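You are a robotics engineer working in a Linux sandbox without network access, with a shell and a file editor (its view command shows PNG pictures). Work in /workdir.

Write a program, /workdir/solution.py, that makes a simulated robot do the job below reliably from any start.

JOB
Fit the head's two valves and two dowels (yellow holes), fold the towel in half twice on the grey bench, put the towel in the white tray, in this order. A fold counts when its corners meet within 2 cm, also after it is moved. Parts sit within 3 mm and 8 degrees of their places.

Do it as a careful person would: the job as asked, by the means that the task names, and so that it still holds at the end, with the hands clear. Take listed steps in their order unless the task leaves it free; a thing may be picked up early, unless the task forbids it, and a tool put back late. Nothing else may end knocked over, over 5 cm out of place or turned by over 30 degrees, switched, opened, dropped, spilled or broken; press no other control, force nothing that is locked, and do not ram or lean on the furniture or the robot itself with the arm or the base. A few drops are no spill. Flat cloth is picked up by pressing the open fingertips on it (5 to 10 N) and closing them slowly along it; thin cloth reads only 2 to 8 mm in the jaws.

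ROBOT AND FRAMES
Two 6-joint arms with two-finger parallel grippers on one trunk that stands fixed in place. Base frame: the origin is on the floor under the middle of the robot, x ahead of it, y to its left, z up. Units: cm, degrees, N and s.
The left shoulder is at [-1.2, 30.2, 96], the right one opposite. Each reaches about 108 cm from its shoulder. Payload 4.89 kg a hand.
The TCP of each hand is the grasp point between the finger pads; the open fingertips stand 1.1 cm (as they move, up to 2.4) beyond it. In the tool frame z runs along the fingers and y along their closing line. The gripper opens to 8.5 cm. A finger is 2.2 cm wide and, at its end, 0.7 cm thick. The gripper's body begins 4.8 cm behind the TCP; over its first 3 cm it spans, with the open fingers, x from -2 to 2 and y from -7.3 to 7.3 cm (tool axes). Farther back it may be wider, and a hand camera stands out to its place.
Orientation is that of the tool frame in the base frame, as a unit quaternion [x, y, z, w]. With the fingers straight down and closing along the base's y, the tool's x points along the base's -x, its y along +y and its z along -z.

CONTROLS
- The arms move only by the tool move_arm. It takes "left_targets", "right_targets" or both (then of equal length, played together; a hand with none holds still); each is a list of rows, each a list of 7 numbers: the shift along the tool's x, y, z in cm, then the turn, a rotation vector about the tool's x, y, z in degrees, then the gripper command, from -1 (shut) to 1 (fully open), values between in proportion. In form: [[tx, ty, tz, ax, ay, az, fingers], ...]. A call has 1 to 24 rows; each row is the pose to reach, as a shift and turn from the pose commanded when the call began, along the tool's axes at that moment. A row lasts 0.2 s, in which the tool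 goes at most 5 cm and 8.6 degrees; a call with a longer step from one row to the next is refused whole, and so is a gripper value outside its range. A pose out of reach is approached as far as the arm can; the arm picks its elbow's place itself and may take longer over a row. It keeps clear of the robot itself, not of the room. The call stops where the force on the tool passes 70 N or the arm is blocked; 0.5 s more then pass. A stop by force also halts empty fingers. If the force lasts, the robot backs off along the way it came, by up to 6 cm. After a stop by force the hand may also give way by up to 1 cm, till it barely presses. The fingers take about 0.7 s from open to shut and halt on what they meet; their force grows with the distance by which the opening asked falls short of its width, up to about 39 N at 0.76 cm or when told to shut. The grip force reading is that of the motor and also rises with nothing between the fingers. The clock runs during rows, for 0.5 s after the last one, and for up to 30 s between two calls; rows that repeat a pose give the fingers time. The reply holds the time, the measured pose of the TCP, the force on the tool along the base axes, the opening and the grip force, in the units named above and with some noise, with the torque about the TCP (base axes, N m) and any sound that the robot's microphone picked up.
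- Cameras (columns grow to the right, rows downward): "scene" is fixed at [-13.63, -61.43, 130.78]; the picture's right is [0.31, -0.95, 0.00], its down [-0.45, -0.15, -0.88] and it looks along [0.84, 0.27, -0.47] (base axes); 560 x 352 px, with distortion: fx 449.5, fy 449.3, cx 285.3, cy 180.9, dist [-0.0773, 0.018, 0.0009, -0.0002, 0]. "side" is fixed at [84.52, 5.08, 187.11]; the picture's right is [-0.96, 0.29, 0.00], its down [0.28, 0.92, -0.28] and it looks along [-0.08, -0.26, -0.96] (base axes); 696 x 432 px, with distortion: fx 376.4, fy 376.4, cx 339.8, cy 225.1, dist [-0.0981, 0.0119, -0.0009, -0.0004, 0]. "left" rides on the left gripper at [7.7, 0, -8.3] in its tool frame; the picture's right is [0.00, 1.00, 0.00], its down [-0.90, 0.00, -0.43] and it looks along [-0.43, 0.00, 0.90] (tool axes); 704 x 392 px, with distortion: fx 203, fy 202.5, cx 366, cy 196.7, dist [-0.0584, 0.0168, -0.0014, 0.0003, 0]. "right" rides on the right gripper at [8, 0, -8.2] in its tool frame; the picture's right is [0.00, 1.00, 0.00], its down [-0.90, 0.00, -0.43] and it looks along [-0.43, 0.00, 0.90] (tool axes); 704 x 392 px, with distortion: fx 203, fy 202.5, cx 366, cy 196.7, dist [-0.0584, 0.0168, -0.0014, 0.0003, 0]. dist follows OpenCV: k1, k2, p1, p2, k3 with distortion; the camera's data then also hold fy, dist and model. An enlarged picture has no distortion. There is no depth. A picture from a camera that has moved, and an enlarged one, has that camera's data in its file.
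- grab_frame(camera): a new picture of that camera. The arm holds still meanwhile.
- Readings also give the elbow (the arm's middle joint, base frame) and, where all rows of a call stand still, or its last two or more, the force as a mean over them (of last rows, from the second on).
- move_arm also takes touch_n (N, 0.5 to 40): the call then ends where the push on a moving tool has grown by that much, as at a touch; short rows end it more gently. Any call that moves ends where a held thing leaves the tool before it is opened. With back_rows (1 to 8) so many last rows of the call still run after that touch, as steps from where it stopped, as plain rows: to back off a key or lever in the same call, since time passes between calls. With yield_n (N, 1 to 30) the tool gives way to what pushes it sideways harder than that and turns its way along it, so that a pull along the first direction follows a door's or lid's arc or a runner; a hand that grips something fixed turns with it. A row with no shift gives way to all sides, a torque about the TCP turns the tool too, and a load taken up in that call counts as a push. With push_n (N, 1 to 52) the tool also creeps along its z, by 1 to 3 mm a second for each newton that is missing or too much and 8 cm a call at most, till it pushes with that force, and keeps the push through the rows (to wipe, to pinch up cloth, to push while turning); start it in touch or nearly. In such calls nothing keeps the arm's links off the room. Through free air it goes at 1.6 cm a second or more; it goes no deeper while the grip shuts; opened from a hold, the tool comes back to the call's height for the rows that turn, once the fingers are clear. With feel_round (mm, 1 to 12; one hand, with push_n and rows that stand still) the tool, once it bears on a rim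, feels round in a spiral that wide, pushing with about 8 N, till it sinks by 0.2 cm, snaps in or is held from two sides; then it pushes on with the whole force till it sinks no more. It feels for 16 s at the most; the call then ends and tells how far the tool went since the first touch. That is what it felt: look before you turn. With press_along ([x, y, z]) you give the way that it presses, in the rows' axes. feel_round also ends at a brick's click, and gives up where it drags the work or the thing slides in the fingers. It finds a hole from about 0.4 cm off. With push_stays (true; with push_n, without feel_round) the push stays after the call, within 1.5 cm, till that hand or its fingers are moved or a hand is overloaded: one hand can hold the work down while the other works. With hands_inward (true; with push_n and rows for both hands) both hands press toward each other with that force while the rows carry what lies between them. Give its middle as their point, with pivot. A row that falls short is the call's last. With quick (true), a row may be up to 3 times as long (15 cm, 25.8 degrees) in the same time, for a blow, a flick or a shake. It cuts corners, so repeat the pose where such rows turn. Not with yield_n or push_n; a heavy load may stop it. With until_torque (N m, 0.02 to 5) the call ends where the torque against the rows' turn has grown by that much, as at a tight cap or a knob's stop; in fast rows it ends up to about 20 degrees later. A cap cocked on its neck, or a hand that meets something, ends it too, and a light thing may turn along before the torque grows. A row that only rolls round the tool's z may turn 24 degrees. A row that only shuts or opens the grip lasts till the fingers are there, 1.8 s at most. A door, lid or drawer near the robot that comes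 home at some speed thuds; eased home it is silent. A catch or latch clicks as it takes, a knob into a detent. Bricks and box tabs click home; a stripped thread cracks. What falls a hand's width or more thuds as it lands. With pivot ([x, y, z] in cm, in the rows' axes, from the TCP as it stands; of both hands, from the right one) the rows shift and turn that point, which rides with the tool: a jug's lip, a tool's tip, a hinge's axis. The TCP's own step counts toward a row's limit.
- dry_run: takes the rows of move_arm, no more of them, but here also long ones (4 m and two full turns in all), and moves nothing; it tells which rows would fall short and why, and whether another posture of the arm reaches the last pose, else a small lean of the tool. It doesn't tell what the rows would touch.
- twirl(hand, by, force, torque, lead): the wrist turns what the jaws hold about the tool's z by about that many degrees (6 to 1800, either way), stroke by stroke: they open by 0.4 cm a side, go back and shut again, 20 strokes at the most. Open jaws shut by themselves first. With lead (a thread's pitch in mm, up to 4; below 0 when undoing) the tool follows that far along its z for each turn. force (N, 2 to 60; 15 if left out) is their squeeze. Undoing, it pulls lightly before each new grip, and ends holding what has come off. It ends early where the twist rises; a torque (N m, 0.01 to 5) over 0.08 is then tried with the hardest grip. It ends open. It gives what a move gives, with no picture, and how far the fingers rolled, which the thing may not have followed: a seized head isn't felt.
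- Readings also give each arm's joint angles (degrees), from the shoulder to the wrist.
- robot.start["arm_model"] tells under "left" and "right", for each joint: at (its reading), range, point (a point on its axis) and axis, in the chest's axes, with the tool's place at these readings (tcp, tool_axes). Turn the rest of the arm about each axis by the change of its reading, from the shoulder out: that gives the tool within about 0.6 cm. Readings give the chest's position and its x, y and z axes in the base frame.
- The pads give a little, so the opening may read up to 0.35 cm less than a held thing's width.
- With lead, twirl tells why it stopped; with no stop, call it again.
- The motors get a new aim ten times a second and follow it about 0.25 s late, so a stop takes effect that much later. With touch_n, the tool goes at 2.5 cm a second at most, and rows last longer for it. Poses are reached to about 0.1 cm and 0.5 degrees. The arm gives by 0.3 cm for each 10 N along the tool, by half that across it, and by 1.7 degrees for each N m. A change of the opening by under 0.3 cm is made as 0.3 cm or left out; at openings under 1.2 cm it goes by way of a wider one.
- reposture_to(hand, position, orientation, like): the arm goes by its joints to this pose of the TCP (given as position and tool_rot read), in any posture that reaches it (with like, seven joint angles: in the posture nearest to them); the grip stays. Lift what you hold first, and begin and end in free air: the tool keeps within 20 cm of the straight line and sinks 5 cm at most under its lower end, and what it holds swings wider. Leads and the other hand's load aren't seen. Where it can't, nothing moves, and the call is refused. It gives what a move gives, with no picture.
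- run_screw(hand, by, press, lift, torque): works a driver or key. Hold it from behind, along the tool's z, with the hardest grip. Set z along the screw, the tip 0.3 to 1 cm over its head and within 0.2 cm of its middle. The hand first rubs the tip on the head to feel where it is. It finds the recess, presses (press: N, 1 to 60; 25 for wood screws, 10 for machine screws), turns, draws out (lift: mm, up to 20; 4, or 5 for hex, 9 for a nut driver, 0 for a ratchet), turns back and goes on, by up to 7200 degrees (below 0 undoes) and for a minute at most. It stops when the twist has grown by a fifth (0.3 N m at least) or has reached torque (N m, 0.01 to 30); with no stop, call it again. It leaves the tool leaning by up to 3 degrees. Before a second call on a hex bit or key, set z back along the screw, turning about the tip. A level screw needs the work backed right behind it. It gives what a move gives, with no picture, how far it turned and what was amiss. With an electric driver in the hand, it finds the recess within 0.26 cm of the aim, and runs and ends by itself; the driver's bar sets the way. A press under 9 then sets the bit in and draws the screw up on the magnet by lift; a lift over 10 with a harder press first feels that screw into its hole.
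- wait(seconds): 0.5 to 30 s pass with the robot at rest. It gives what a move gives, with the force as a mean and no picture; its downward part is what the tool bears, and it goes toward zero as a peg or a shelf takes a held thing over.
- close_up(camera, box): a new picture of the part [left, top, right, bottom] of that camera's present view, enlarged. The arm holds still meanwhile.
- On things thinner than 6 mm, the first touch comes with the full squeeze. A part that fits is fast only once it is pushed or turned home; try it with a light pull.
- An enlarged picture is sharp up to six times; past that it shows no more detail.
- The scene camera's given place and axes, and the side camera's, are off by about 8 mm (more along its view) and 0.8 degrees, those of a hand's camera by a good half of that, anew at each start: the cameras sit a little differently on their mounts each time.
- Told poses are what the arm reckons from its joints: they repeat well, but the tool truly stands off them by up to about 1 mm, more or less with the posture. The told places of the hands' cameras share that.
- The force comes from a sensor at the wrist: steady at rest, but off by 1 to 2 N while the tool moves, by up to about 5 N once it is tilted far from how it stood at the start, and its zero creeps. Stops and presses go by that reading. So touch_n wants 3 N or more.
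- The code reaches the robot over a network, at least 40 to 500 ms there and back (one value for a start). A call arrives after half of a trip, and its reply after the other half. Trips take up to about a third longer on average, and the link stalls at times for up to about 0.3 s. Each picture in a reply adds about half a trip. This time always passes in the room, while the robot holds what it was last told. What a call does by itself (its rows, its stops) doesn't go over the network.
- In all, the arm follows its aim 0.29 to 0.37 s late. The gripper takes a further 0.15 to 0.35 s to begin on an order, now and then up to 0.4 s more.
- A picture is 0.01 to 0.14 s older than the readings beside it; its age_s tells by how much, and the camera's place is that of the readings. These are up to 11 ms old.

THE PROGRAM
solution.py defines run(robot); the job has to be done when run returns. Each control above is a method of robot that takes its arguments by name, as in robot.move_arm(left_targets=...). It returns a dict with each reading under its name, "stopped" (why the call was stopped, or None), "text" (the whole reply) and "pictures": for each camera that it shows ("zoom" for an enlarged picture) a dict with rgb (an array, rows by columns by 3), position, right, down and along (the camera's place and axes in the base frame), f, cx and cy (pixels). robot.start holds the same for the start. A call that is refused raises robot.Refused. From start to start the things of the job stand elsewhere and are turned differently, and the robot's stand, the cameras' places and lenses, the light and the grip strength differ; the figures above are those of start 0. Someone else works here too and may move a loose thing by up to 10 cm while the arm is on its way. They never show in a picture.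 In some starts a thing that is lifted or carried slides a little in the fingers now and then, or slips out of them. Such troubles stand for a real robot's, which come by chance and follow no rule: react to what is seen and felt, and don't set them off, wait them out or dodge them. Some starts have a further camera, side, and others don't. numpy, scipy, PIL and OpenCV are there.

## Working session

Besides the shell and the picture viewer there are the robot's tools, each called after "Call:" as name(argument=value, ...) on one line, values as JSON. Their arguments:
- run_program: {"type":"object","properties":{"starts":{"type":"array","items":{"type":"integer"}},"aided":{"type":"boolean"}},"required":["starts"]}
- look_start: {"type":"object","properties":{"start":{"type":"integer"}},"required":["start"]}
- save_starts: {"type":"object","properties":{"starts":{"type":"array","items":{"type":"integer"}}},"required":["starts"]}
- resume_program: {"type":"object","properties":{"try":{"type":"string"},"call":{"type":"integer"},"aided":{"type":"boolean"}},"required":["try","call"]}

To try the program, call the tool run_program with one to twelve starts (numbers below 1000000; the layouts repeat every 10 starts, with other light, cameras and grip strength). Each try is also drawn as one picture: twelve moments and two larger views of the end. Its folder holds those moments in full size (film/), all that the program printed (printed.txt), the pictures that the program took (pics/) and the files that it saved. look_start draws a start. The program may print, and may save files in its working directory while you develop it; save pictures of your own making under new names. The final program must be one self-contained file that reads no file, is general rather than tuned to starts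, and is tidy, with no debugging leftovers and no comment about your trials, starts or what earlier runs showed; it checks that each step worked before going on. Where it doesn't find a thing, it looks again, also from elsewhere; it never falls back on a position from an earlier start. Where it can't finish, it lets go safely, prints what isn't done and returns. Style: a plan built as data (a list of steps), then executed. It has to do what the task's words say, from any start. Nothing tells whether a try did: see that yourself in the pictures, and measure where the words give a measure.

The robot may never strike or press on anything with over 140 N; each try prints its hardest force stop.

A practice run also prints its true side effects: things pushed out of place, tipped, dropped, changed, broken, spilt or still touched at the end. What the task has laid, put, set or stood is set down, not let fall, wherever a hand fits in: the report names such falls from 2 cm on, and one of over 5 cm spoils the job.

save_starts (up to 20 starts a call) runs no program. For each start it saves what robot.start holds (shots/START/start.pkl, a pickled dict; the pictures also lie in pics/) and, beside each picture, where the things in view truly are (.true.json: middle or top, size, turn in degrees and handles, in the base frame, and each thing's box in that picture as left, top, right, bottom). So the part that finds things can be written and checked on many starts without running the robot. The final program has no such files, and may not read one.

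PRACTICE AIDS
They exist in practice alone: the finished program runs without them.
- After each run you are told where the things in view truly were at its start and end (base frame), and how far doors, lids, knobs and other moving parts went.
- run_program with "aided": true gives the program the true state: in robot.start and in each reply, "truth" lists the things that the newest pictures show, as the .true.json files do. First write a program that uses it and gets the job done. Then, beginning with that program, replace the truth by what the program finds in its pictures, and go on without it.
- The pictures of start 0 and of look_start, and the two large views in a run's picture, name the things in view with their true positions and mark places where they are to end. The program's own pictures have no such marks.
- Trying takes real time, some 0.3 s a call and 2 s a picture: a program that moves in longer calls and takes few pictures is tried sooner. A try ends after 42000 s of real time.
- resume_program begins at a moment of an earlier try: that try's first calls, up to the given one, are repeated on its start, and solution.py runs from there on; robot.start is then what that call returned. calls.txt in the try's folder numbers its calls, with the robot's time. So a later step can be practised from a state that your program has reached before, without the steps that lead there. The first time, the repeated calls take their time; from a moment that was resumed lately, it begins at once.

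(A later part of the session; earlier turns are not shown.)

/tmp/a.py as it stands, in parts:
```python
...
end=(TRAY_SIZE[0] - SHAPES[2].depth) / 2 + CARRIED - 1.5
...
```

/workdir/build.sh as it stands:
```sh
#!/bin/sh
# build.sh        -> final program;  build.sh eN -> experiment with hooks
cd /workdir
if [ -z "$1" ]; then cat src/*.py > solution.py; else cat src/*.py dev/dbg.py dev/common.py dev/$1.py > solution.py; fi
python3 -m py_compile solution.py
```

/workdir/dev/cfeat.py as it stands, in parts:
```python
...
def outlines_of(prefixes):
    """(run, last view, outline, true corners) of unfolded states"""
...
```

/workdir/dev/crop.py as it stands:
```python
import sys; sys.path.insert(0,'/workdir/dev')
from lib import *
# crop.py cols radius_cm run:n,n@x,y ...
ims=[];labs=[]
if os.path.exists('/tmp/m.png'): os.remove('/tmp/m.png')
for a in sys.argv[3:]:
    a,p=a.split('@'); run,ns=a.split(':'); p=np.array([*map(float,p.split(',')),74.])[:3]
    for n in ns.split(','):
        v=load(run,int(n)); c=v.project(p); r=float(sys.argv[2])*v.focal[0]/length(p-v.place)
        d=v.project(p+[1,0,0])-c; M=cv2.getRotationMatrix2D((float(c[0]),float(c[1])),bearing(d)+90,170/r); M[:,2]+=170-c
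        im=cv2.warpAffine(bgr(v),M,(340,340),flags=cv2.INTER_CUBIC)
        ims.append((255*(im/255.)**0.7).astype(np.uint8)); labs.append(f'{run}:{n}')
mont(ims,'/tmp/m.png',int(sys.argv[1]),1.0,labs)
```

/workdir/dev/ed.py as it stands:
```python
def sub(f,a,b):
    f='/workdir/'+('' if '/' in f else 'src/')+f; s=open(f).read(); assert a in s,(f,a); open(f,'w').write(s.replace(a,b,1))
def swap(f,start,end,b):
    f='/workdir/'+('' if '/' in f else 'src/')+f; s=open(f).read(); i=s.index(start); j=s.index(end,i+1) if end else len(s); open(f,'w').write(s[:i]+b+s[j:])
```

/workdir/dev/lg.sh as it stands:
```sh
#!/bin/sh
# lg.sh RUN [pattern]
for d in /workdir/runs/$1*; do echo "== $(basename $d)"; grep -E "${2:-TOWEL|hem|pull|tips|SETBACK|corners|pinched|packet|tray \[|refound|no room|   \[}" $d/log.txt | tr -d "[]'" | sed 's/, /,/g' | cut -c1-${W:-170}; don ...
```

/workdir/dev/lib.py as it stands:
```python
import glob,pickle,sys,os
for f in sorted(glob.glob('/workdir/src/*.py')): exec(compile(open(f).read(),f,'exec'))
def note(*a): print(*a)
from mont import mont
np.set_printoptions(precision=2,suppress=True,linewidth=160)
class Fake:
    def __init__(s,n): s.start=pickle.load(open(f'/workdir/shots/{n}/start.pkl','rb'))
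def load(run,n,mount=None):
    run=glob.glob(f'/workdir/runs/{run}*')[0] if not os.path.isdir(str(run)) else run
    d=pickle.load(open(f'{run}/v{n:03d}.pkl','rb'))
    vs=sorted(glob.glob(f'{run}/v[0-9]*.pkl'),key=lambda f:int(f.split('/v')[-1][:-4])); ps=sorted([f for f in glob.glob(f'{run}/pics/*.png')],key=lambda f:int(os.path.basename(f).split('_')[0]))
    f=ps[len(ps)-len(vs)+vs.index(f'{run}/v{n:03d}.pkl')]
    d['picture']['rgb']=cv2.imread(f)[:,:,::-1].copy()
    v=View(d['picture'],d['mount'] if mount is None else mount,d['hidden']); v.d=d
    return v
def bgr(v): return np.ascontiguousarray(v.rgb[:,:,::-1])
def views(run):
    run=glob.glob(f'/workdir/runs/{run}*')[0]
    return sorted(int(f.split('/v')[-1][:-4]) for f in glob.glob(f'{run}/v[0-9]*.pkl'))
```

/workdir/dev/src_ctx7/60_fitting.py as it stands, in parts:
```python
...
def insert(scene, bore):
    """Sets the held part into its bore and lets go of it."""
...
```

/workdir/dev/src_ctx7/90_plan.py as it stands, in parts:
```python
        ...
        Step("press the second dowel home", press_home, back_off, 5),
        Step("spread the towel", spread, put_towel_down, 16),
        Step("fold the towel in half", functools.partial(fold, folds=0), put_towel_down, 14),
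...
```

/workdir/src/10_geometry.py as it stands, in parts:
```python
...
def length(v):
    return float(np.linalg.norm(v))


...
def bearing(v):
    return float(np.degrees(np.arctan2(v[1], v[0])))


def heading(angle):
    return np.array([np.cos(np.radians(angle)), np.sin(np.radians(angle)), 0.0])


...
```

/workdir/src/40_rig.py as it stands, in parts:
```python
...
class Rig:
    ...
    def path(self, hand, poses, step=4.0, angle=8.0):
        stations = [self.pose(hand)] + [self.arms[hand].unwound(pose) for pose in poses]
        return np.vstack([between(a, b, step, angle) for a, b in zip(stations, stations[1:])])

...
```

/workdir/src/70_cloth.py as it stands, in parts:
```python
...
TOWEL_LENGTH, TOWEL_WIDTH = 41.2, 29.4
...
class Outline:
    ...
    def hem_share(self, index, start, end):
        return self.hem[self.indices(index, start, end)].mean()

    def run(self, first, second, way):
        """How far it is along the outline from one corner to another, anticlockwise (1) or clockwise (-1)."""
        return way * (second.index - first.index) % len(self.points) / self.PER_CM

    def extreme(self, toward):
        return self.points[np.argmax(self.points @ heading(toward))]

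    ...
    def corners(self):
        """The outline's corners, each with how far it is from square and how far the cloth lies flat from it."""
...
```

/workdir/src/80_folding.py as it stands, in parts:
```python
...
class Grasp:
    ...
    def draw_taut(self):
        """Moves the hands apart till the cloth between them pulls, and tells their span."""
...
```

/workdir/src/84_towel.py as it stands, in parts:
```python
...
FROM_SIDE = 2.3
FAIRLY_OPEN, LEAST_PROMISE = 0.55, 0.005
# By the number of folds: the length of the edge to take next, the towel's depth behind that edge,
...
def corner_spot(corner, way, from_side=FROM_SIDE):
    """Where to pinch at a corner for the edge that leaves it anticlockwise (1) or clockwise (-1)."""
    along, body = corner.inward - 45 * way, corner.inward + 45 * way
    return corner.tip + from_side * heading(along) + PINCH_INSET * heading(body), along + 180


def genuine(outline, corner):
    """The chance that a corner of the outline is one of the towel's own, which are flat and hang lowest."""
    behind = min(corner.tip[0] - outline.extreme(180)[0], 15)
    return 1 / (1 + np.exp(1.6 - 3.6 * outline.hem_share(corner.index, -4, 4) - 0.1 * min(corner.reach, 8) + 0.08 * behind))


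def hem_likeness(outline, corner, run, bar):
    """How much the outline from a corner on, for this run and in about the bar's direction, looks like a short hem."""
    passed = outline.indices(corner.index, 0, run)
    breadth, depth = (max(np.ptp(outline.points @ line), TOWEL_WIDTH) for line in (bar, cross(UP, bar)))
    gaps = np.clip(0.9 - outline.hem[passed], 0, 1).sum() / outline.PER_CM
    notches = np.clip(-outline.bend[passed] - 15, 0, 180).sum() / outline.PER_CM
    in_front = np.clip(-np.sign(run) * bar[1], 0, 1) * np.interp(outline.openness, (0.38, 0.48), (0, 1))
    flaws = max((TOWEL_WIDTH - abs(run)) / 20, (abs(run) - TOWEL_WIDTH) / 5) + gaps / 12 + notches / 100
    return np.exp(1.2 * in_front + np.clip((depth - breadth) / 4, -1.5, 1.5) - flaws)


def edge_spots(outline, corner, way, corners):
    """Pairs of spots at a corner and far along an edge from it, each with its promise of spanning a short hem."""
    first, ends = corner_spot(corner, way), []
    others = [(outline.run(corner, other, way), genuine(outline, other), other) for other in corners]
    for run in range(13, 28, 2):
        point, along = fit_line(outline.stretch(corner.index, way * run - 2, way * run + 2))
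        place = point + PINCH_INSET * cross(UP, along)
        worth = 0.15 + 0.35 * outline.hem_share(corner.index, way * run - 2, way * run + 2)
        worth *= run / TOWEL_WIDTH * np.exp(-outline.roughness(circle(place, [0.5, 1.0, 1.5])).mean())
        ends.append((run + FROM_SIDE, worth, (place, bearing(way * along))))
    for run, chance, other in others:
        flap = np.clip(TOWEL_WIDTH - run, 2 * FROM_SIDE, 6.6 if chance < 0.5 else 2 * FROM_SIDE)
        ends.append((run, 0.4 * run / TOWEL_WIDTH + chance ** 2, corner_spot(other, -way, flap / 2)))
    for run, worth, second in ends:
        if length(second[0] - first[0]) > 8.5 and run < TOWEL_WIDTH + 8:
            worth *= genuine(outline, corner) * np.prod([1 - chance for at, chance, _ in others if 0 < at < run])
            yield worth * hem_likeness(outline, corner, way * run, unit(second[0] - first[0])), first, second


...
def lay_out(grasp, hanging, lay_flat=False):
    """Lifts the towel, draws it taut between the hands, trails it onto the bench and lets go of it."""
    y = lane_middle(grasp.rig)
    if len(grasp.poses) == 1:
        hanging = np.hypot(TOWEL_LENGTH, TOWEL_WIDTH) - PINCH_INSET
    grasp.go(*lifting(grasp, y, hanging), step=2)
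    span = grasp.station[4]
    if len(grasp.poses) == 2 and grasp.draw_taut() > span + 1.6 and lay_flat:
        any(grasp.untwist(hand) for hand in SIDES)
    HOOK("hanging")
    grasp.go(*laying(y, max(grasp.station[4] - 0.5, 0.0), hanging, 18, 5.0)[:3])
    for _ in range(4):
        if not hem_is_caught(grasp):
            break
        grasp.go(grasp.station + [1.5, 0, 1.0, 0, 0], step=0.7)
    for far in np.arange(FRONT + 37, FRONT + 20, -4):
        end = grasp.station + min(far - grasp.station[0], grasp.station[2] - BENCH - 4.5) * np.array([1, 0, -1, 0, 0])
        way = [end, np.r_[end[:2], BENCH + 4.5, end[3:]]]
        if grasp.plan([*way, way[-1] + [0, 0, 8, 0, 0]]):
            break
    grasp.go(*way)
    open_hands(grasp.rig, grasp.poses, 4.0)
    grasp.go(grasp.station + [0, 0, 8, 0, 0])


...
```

View /tmp/m.png

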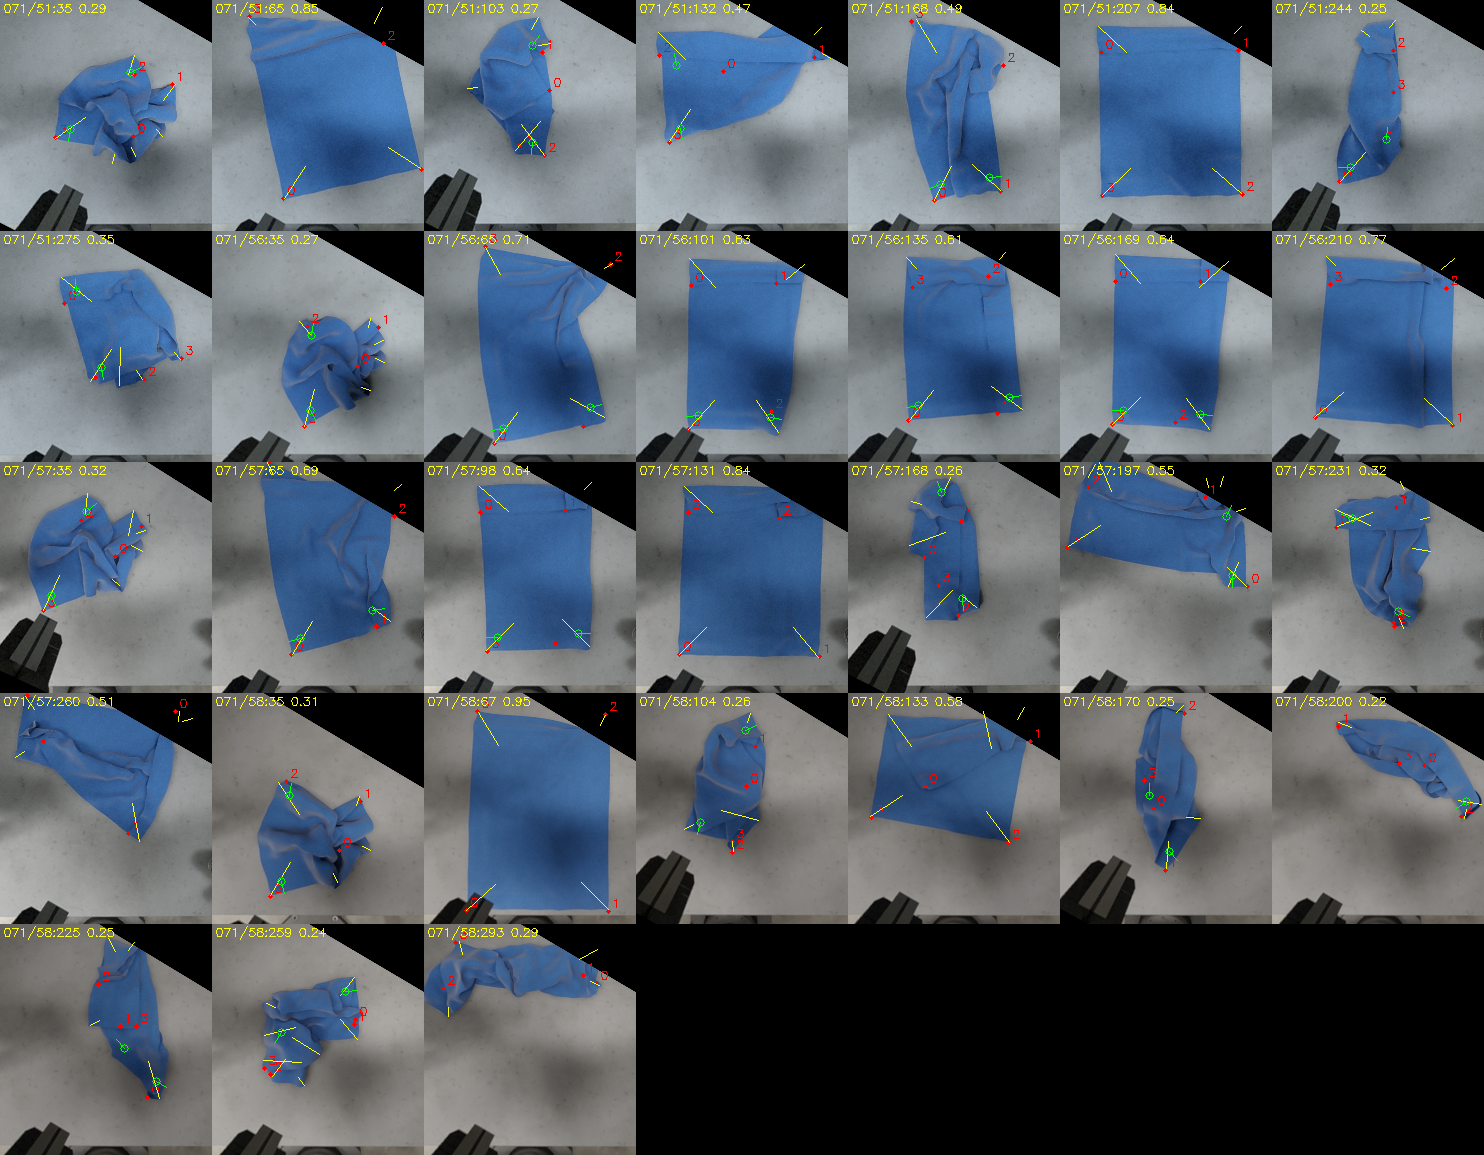

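```bash
cd /workdir && cat > /tmp/h3.py <<'E'
import sys; sys.path.insert(0,'/workdir/dev')
from cfeat import *
for r,n,o,C in outlines_of(['070','071']):
    if o.openness<0.5 or np.ptp(o.points[:,0])<31: continue
    cs=o.corners(); a,b=(max(cs,key=lambda c:c.tip@heading(t)) for t in (135,225))
    d=[np.linalg.norm((C-c.tip)[:,:2],axis=1).min() for c in (a,b)]
    print(r[-2:],n,'run %.1f'%o.run(a,b,1),'side hem %.2f %.2f'%(o.hem_share(a.index,0,-15),o.hem_share(b.index,0,15)),'gen %.2f %.2f'%(genuine(o,a),genuine(o,b)),'off %.1f %.1f'%tuple(d))
E
python3 /tmp/h3.py; python3 dev/cfeat.py 067 069 070 071; python3 dev/crop.py 4 9 071_start56:61,63@66,-19 071_start56:97,99@66,-14 071_start56:131,133@68,-19 071_start56:165,167@66,-16; W=150 dev/lg.sh 071_start56 "hanging|pull"
```

```text
54 67 run 29.0 side hem 0.96 0.93 gen 0.93 0.88 off 0.1 0.5
54 291 run 0.0 side hem 0.65 0.55 gen 0.76 0.76 off 0.3 0.3
56 71 run 18.2 side hem 0.92 0.32 gen 0.92 0.33 off 0.1 0.7
57 67 run 18.5 side hem 0.90 0.61 gen 0.92 0.66 off 0.2 2.5
57 97 run 20.5 side hem 0.36 0.97 gen 0.47 0.94 off 8.9 0.2
57 175 run 26.0 side hem 0.59 0.96 gen 0.90 0.93 off 2.9 0.4
57 208 run 28.2 side hem 0.75 0.91 gen 0.46 0.90 off 0.1 0.1
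57 241 run 28.5 side hem 0.03 0.93 gen 0.26 0.92 off 3.5 0.2
57 320 run 22.8 side hem 0.65 0.06 gen 0.44 0.64 off 0.2 5.2
59 67 run 29.2 side hem 0.93 0.91 gen 0.92 0.90 off 0.1 0.2
51 65 run 28.8 side hem 0.89 0.88 gen 0.91 0.89 off 0.1 0.2
51 207 run 28.8 side hem 0.47 0.74 gen 0.68 0.86 off 0.2 0.3
56 65 run 23.5 side hem 0.98 0.50 gen 0.94 0.42 off 0.0 4.8
56 101 run 18.5 side hem 0.97 0.10 gen 0.93 0.51 off 0.0 4.7
56 135 run 23.5 side hem 0.97 0.73 gen 0.94 0.70 off 0.1 5.3
56 169 run 20.0 side hem 0.96 0.24 gen 0.92 0.64 off 0.1 7.2
56 210 run 28.5 side hem 0.95 0.91 gen 0.91 0.91 off 0.0 0.1
57 65 run 22.0 side hem 0.95 0.54 gen 0.94 0.18 off 0.2 3.0
57 98 run 21.2 side hem 0.95 0.31 gen 0.93 0.67 off 0.1 7.1
57 131 run 28.8 side hem 0.84 0.80 gen 0.85 0.92 off 0.1 0.2
58 67 run 29.2 side hem 0.94 0.97 gen 0.83 0.77 off 0.1 0.4
361 138.0 w [-1.65  4.23  0.13  0.11 -1.85]
0 0.1 56 8.0
0.1 0.3 129 20.0
0.3 0.5 54 18.0
0.5 0.7 55 29.0
0.7 0.9 36 33.0
0.9 1 31 30.0
== 071_start56
49 104s pull 20.05
  TOWEL hanging 66.4,-0.6,76.2,65.3,-20.3,78.1,66.6,-21.0,112.7,66.7,2.5,112.2 0.09 114.5
82 189s pull 19.04
  TOWEL hanging 65.1,3.0,110.8,64.0,-16.0,111.3,71.4,-15.9,76.1,66.5,1.8,75.5 0.06 114.0
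116 279s pull 15.44
  TOWEL hanging 67.2,0.9,75.3,66.4,-18.8,74.6,65.1,-16.1,111.7,64.5,0.5,110.9 0.06 114.6
150 360s pull 19.26
  TOWEL hanging 65.0,2.9,110.7,64.1,-15.6,111.2,70.2,-14.9,77.2,67.2,2.2,75.6 0.06 113.9
188 452s pull 16.24
  TOWEL hanging 67.1,2.6,75.5,66.6,-20.3,74.1,62.4,-18.5,106.7,63.9,1.4,111.9 0.08 113.9
```

View /tmp/m.png

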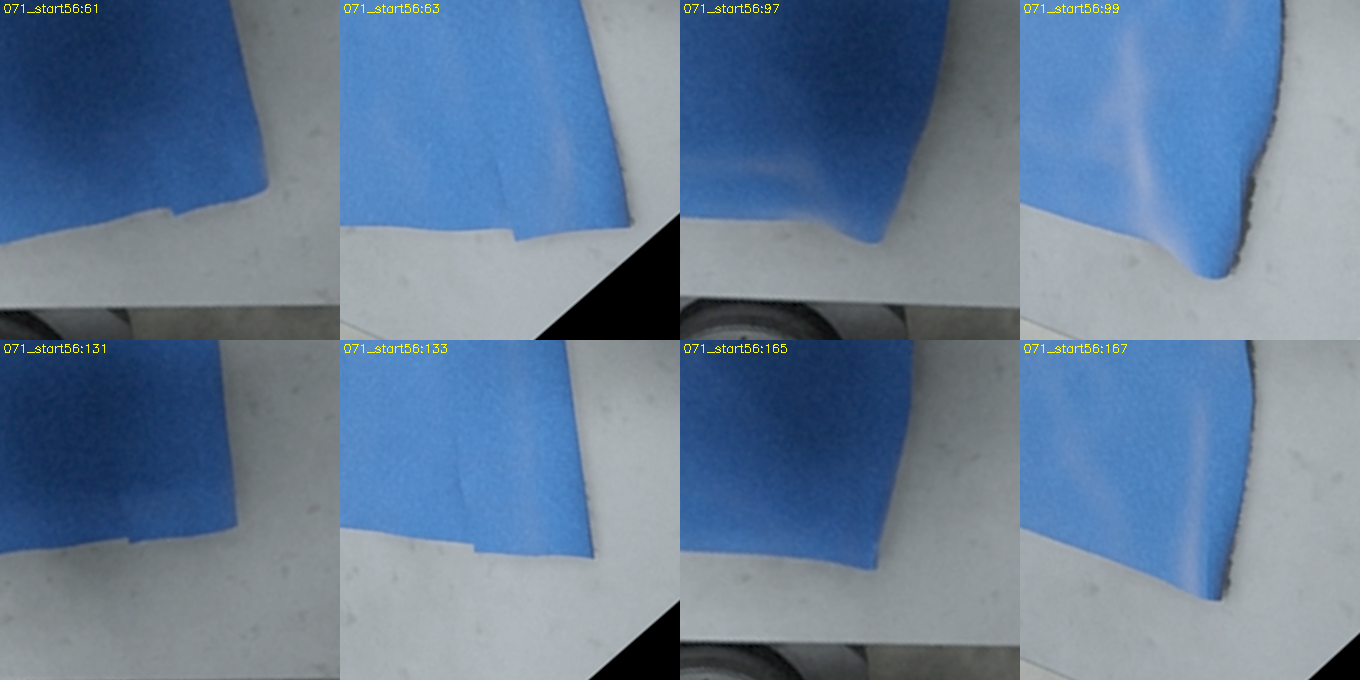

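```bash
cd /workdir
cat > dev/p1.py <<'E'
from ed import *
swap('84_towel.py','def genuine(','def hem_likeness(','''def corner_spots(outline, corner, other, way):
    """The spots at two corners. Where an open towel is too narrow, they lie near the hem of the flap that is folded in."""
    missing = (TOWEL_WIDTH - outline.run(corner, other, way)) * (outline.openness > FAIRLY_OPEN)
    ends = ((corner, way), (other, -way))
    folded = np.array([(1.01 - outline.hem_share(end.index, 0, -15 * along)) ** 2 for end, along in ends])
    insets = np.clip(missing * folded / folded.sum() - FROM_SIDE, FROM_SIDE, 4.2)
    return [corner_spot(*end, inset) for end, inset in zip(ends, insets)]


def genuine(outline, corner):
    """The chance that a corner of the outline is one of the towel's own, which lie flat and have hung lowest."""
    behind = min(corner.tip[0] - outline.extreme(180)[0], 15)
    odds = np.exp(4 * outline.hem_share(corner.index, -4, 4) + 0.05 * min(corner.reach, 8) - 0.09 * behind - 1.6)
    return odds / (1 + odds)


''')
swap('84_towel.py','''        ends.append((run + FROM_SIDE, worth''','''        if length(second[0]''','''        pairs.append((run + FROM_SIDE, worth, corner_spot(corner, way), (place, bearing(way * along))))
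    for run, chance, other in others:
        pairs.append((run, 0.4 * run / TOWEL_WIDTH + chance ** 2, *corner_spots(outline, corner, other, way)))
    for run, worth, first, second in pairs:
''')
sub('84_towel.py','    first, ends = corner_spot(corner, way), []\n','    pairs = []\n')
sub('84_towel.py','grasp.draw_taut() > span + 1.6 and lay_flat','span + 1.6 < grasp.draw_taut() < TOWEL_WIDTH - 2 * FROM_SIDE - 0.5 and lay_flat')
sub('84_towel.py','0.55, 0.005','0.5, 0.005')
sub('90_plan.py','put_towel_down, 16','put_towel_down, 30')
E
python3 dev/p1.py; BAD=1 python3 dev/choice.py 6 5.3 071 | cut -c1-700; cat dev/e36.py; sed -i 's/4,2,2,2/8,3,2,2/' dev/e36.py; ./build.sh e36 && echo ok
```

```text
071/51:35 23 ; 071/51:65 01 OK; 071/51:103 13 ; 071/51:132 23 ; 071/51:168 01 ; 071/51:207 23 OK; 071/51:244 01 ; 071/51:275 01 ; 071/56:35 23 ; 071/56:65 01 ; 071/56:101 23 ; 071/56:135 01 ; 071/56:169 23 ; 071/56:210 01 OK; 071/57:35 23 ; 071/57:65 01 ; 071/57:98 23 ; 071/57:131 01 OK; 071/57:168 -2 ; 071/57:197 23 ; 071/57:231 03 ; 071/57:260 01 ; 071/58:35 23 ; 071/58:67 01 OK; 071/58:104 -1 ; 071/58:133 23 OK; 071/58:170 01 ; 071/58:200 02 ; 071/58:225 01 ; 071/58:259 -- ; 071/58:293 23 ; 
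PLAN=PLAN[:8]+few(PLAN[8:],4,2,2,2)
ok
```

Call:
run_program(starts=[46,48,49,57], aided=true)

```text
start 46: the program ran to its end; ended at 1206 s after 482 calls; force stops 0; side effects: none; picture: runs/072_start46/film.png
truly, at the start (base frame, cm): scraped cylinder head middle [70.4, -42.0, 78.0], turned -14.0 degrees; big lapped valve middle [76.3, -59.1, 73.8], turned -70.0 degrees; small lapped valve middle [62.7, -59.8, 73.7], turned 86.0 degrees; dowel sleeve middle [68.7, -65.1, 77.6], turned -93.0 degrees; dowel sleeve middle [68.5, -68.5, 77.6], turned -93.0 degrees; towel middle [76.1, -12.8, 74.9], its own corners [[75.7, -16.2, 73.1], [83.9, -20.7, 75.8], [84.2, -5.9, 73.1], [63.2, -5.2, 73.1]], 29% lying open; grey bench top [83.5, -28.8, 73.0], turned -90.0 degrees; white tray top [94.6, -52.8, 73.4], turned -91.0 degrees
truly, at the end (base frame, cm): scraped cylinder head middle [70.8, -41.5, 78.0], turned -12.0 degrees; big lapped valve middle [71.3, -41.6, 77.8], turned 110.0 degrees; small lapped valve middle [70.5, -44.5, 77.7], turned -53.0 degrees; dowel sleeve middle [72.6, -47.2, 83.2], turned -161.0 degrees; dowel sleeve middle [69.1, -38.8, 83.2], turned 8.0 degrees; towel middle [93.2, -52.5, 73.9], its own corners [[100.7, -42.5, 73.5], [98.0, -42.6, 73.5], [95.0, -42.7, 73.5], [99.4, -42.4, 74.0]], 25% lying open; grey bench top [83.5, -28.8, 73.0], turned -90.0 degrees; white tray top [94.6, -52.8, 73.4], turned -91.0 degrees; valve block middle [73.4, -67.1, 75.2], turned -93.0 degrees
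spread the towel: the towel's near edge does not lie flat

start 48: the program ran to its end; ended at 1050 s after 495 calls; force stops 0; side effects: none; picture: runs/072_start48/film.png
truly, at the start (base frame, cm): scraped cylinder head middle [71.2, -43.4, 78.0], turned -162.0 degrees; big lapped valve middle [63.7, -71.4, 73.8], turned 120.0 degrees; small lapped valve middle [57.3, -61.9, 73.3], turned 70.0 degrees; dowel sleeve middle [71.7, -60.0, 77.6], turned -95.0 degrees; dowel sleeve middle [71.4, -63.4, 77.6], turned -95.0 degrees; towel middle [72.9, -8.4, 74.8], its own corners [[71.3, -12.4, 73.1], [81.4, -16.8, 75.7], [85.6, -1.4, 73.1], [61.6, 1.9, 73.1]], 33% lying open; grey bench top [83.4, -28.8, 73.0], turned -90.0 degrees; white tray top [96.8, -51.6, 73.4], turned -92.0 degrees; valve block middle [76.3, -62.2, 75.2], turned -95.0 degrees
truly, at the end (base frame, cm): scraped cylinder head middle [71.8, -42.2, 78.0], turned -164.0 degrees; big lapped valve middle [71.2, -42.3, 77.8], turned -6.0 degrees; small lapped valve middle [70.5, -39.4, 77.7], turned -81.0 degrees; dowel sleeve middle [67.5, -38.0, 83.2], turned -58.0 degrees; dowel sleeve middle [74.5, -43.8, 83.2], turned -155.0 degrees; towel middle [96.7, -51.5, 73.8], its own corners [[104.4, -41.8, 73.9], [104.3, -42.6, 73.5], [105.5, -42.8, 73.6], [104.9, -42.6, 74.0]], 27% lying open; grey bench top [83.4, -28.8, 73.0], turned -90.0 degrees; white tray top [96.8, -51.6, 73.4], turned -92.0 degrees; valve block middle [76.3, -62.2, 75.2], turned -95.0 degrees
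set the first valve into its guide: the small valve did not find its bore

start 49: the program ran to its end; ended at 925 s after 423 calls; force stops 0; side effects: none; picture: runs/072_start49/film.png
truly, at the start (base frame, cm): scraped cylinder head middle [68.0, -43.0, 78.0], turned 64.0 degrees; big lapped valve middle [67.8, -70.5, 73.8], turned -82.0 degrees; small lapped valve middle [78.0, -64.7, 73.7], turned 173.0 degrees; dowel sleeve middle [64.4, -61.2, 77.6], turned -82.0 degrees; dowel sleeve middle [64.8, -64.6, 77.6], turned -82.0 degrees; towel middle [79.3, -6.9, 74.7], its own corners [[78.3, -9.4, 73.1], [84.6, -16.0, 75.9], [92.5, -3.9, 73.1], [70.6, 5.3, 73.1]], 31% lying open; grey bench top [83.5, -28.8, 73.0], turned -90.0 degrees; white tray top [96.1, -48.6, 73.4], turned -89.0 degrees
truly, at the end (base frame, cm): scraped cylinder head middle [67.9, -42.8, 78.0], turned 63.0 degrees; big lapped valve middle [68.2, -42.3, 77.8], turned -61.0 degrees; small lapped valve middle [70.8, -43.9, 77.7], turned 37.0 degrees; dowel sleeve middle [64.8, -43.8, 83.2], turned 178.0 degrees; dowel sleeve middle [73.8, -42.5, 83.2], turned 96.0 degrees; towel middle [95.7, -48.0, 73.8], its own corners [[102.6, -38.0, 73.9], [102.9, -38.4, 73.5], [103.7, -38.6, 73.9], [103.0, -38.3, 73.9]], 27% lying open; grey bench top [83.5, -28.8, 73.0], turned -90.0 degrees; white tray top [96.1, -48.6, 73.4], turned -89.0 degrees; valve block middle [69.3, -62.3, 75.2], turned -82.0 degrees

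start 57: the program ran to its end; ended at 1174 s after 509 calls; force stops 0; side effects: none; picture: runs/072_start57/film.png
truly, at the start (base frame, cm): scraped cylinder head middle [69.0, -36.9, 78.0], turned 57.0 degrees; big lapped valve middle [82.4, -61.4, 73.8], turned 4.0 degrees; small lapped valve middle [69.1, -55.0, 73.7], turned -34.0 degrees; dowel sleeve middle [64.0, -64.8, 77.6], turned -79.0 degrees; dowel sleeve middle [64.6, -68.1, 77.6], turned -79.0 degrees; towel middle [85.4, -5.6, 74.7], its own corners [[84.4, -10.0, 73.1], [90.6, -15.5, 75.3], [91.8, -2.9, 73.4], [73.1, 5.1, 73.1]], 33% lying open; grey bench top [83.5, -28.8, 73.0], turned -90.0 degrees; white tray top [97.1, -55.2, 73.4], turned -90.0 degrees; valve block middle [69.0, -65.6, 75.2], turned -79.0 degrees
truly, at the end (base frame, cm): scraped cylinder head middle [69.3, -37.2, 78.0], turned 56.0 degrees; big lapped valve middle [69.6, -36.8, 77.8], turned -116.0 degrees; small lapped valve middle [72.0, -38.6, 77.7], turned -16.0 degrees; dowel sleeve middle [75.2, -37.6, 83.2], turned -154.0 degrees; dowel sleeve middle [66.1, -37.8, 83.2], turned 115.0 degrees; towel middle [96.1, -54.8, 73.7], its own corners [[102.3, -44.6, 74.0], [102.6, -44.7, 73.5], [103.3, -44.6, 73.7], [102.9, -44.7, 73.9]], 27% lying open; grey bench top [83.5, -28.8, 73.0], turned -90.0 degrees; white tray top [97.1, -55.2, 73.4], turned -90.0 degrees; valve block middle [69.0, -65.6, 75.2], turned -79.0 degrees
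spread the towel: the towel's near edge does not lie flat
spread the towel: the towel's near edge does not lie flat
```

```bash
cd /workdir; W=200 dev/lg.sh 072_start46 "TOWEL|SETBACK|STEP|taken|packet|drawn|ahead|tips|tray" | tail -32; python3 dev/packets.py 072 | cut -c1-200; cat dev/e43.py
```

```text
  TOWEL hanging 65.0,5.0,110.9,64.0,-18.6,111.9,71.6,-21.0,76.4,64.7,3.7,75.5 0.06 113.8
  TOWEL  69.5,4.8,102.1,68.1,-18.3,102.8,55.7,-24.3,71.7,55.7,4.2,70.6 0.34 104.9
  TOWEL  71.2,4.7,103.1,69.6,-18.3,103.7,68.4,-25.3,73.1,62.9,2.7,73.3 0.19 105.9
  TOWEL  93.6,5.2,73.3,96.0,-16.4,75.1,68.1,-25.3,73.2,63.4,3.0,73.3 0.74 76.6
374 886s STEP fold the towel in half
393 953s taken right,2.0,0.5,5.9,0.2 left,2.1,-1.7,6.6,0.2
  TOWEL taken 85.5,5.4,73.3,89.3,-16.7,74.9,55.7,-23.4,74.4,55.5,5.2,74.4 0.8 75.2
399 975s ahead -2.45
403 983s tips 61.68,6.39,73.2,61.58,-22.86,73.2
  TOWEL  61.5,6.8,73.1,61.5,-22.5,73.1,65.7,-23.5,81.0,65.5,5.2,81.2 0.52 81.2
406 989s drawn 0.2
  TOWEL  61.4,6.8,73.1,61.4,-22.5,73.1,62.1,-22.7,75.5,61.9,6.0,75.7 0.52 75.7
  TOWEL  61.2,6.8,73.1,61.4,-22.5,73.1,61.5,-22.7,73.4,61.4,6.1,73.4 0.52 74.1
415 1014s packet 81.78,6.88,61.28,6.87,61.52,-23.04,81.97,-22.85 -0.1,0.52,-0.15,0.33 -0.31 0.12 0.0
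415 1014s STEP fold the towel in half again
415 1014s packet 81.78,6.88,61.28,6.87,61.52,-23.04,81.97,-22.85 -0.1,0.52,-0.15,0.33 -0.31 0.12 0.0
427 1052s taken right,2.5,0.2,8.1,0.29 left,2.0,-2.2,7.3,0.24
  TOWEL taken 55.1,-19.0,74.7,84.1,-19.3,73.1,84.2,-19.2,73.4,55.6,-18.8,74.5 0.5 74.8
433 1070s ahead -0.83
437 1076s tips 63.71,1.83,73.2,62.83,-18.57,73.2
  TOWEL  67.0,-19.1,81.3,63.1,-18.6,73.5,63.0,-18.4,73.4,67.6,-18.9,81.1 0.26 81.5 SPREAD 8.98
440 1082s drawn 0.21
  TOWEL  63.4,-18.5,75.9,62.6,-18.4,73.6,62.5,-18.3,73.4,63.9,-18.3,75.6 0.26 75.9 SPREAD 2.66
  TOWEL  62.4,-18.5,73.4,62.6,-18.5,73.3,62.5,-18.3,73.1,63.3,-18.3,73.8 0.26 74.6 SPREAD 1.06
449 1107s packet 78.19,1.53,63.49,1.99,62.34,-18.52,77.11,-19.23 0.01,-0.06,0.08,0.19 -0.18 0.17 0.0
449 1107s STEP put the towel in the tray
449 1107s packet 78.19,1.53,63.49,1.99,62.34,-18.52,77.11,-19.23 0.01,-0.06,0.08,0.19 -0.18 0.17 0.0
461 1148s taken right,3.3,0.2,11.3,0.33
  TOWEL taken 75.4,-16.7,73.4,75.5,-16.5,73.3,75.3,-16.6,73.1,75.2,-15.8,73.8 0.25 75.1 SPREAD 1.07
468 1169s tray 0.48,0.6,0.47,0.62
  TOWEL  100.7,-42.5,73.5,98.0,-42.6,73.5,95.0,-42.7,73.5,99.4,-42.4,74.0 0.25 75.9 SPREAD 5.7
479 1196s packet 86.05,-63.44,99.7,-62.71,100.22,-42.38,86.05,-42.65 -1.03,-0.26,-0.53,0.19 -0.46 0.7 0.0
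072_start46 F1 L[ 0.2 -0.7] R[ 0.1 -0.2] | [-0.1,0.52,-0.15,0.33] -0.31 0.12 0.0
072_start48 F1 L[ 0.1  0.7] R[ 0.3  0.3] | [-0.41,0.1,-0.15,0.41] -0.16 0.25 0.0
072_start49 F1 L[ 0.6  0.4] R[ 0.1  0.1] | [-0.16,0.16,-0.28,0.55] -0.45 0.12 0.0
072_start57 F1 L[ 0.1  0.0] R[-0.1  0.3] | [-0.11,0.08,-0.14,0.47] -0.31 0.11 0.0
072_start46 F2 x[-0.2 -0.1 -0.3  0.6] y[ 0.1 -0.1 -0.1  0.1] 1.06 | [0.01,-0.06,0.08,0.19] -0.18 0.17 0.0
072_start48 F2 x[ 0.4 -0.6  0.3 -0.2] y[ 0.0  0.2 -0.2 -0.1] 1.02 | [-0.14,-0.32,0.16,0.3] -0.34 0.24 0.0
072_start49 F2 x[ 0.2 -0.7  0.5  0.1] y[-0.0  0.4 -0.1 -0.1] 1.30 | [-0.36,0.32,0.36,0.11] -0.53 0.16 0.0
072_start57 F2 x[ 0.4 -0.4 -0.0  0.2] y[-0.2 -0.1  0.1  0.1] 0.83 | [0.1,0.01,0.38,0.28] -0.31 0.15 0.0
072_start46 T x[ 3.3  0.3 -2.4 -1.1] y[ 0.1  0.0 -0.1 -0.2] 5.70 | [-1.03,-0.26,-0.53,0.19] -0.46 0.7 0.0
072_start48 T x[ 0.5 -0.7 -0.1  0.4] y[ 0.1  0.3  0.1 -0.7] 1.52 | [-0.37,0.43,0.43,-0.17] -0.5 0.3 0.0
072_start49 T x[ 0.2 -0.6  0.1  0.5] y[ 0.1  0.3 -0.0 -0.3] 1.25 | [-0.48,0.18,0.14,-0.14] -0.47 0.31 0.0
072_start57 T x[ 0.2 -0.5 -0.1  0.5] y[ 0.1 -0.0  0.1 -0.0] 1.04 | [-0.53,-0.33,0.16,0.13] -0.27 0.12 0.0
# resume at "taken" of the stow with stepwise truth: append HOLES,MR,TRAY
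def carry(rig, poses, step):
    for p in poses:
        rig.move(RIGHT,p,step=step); rig.look(RIGHT); note('carry',None,p); tw(rig)
def take_edge(*a): pass
def edge_to_take(*a): return 0,0
def run(robot):
    rig,scene=resumed(robot,0)
    rig.mounts[RIGHT]=np.array(MR,float)
    scene.note_head(Head(at_height(HOLES,DECK)))
    rig.obstacles['tray']=Tray((*TRAYS[TRAY][:2],BENCH+1.4),TRAY_SIZE,TRAYS[TRAY][2])
    attempt(scene,'stow',stow)
```

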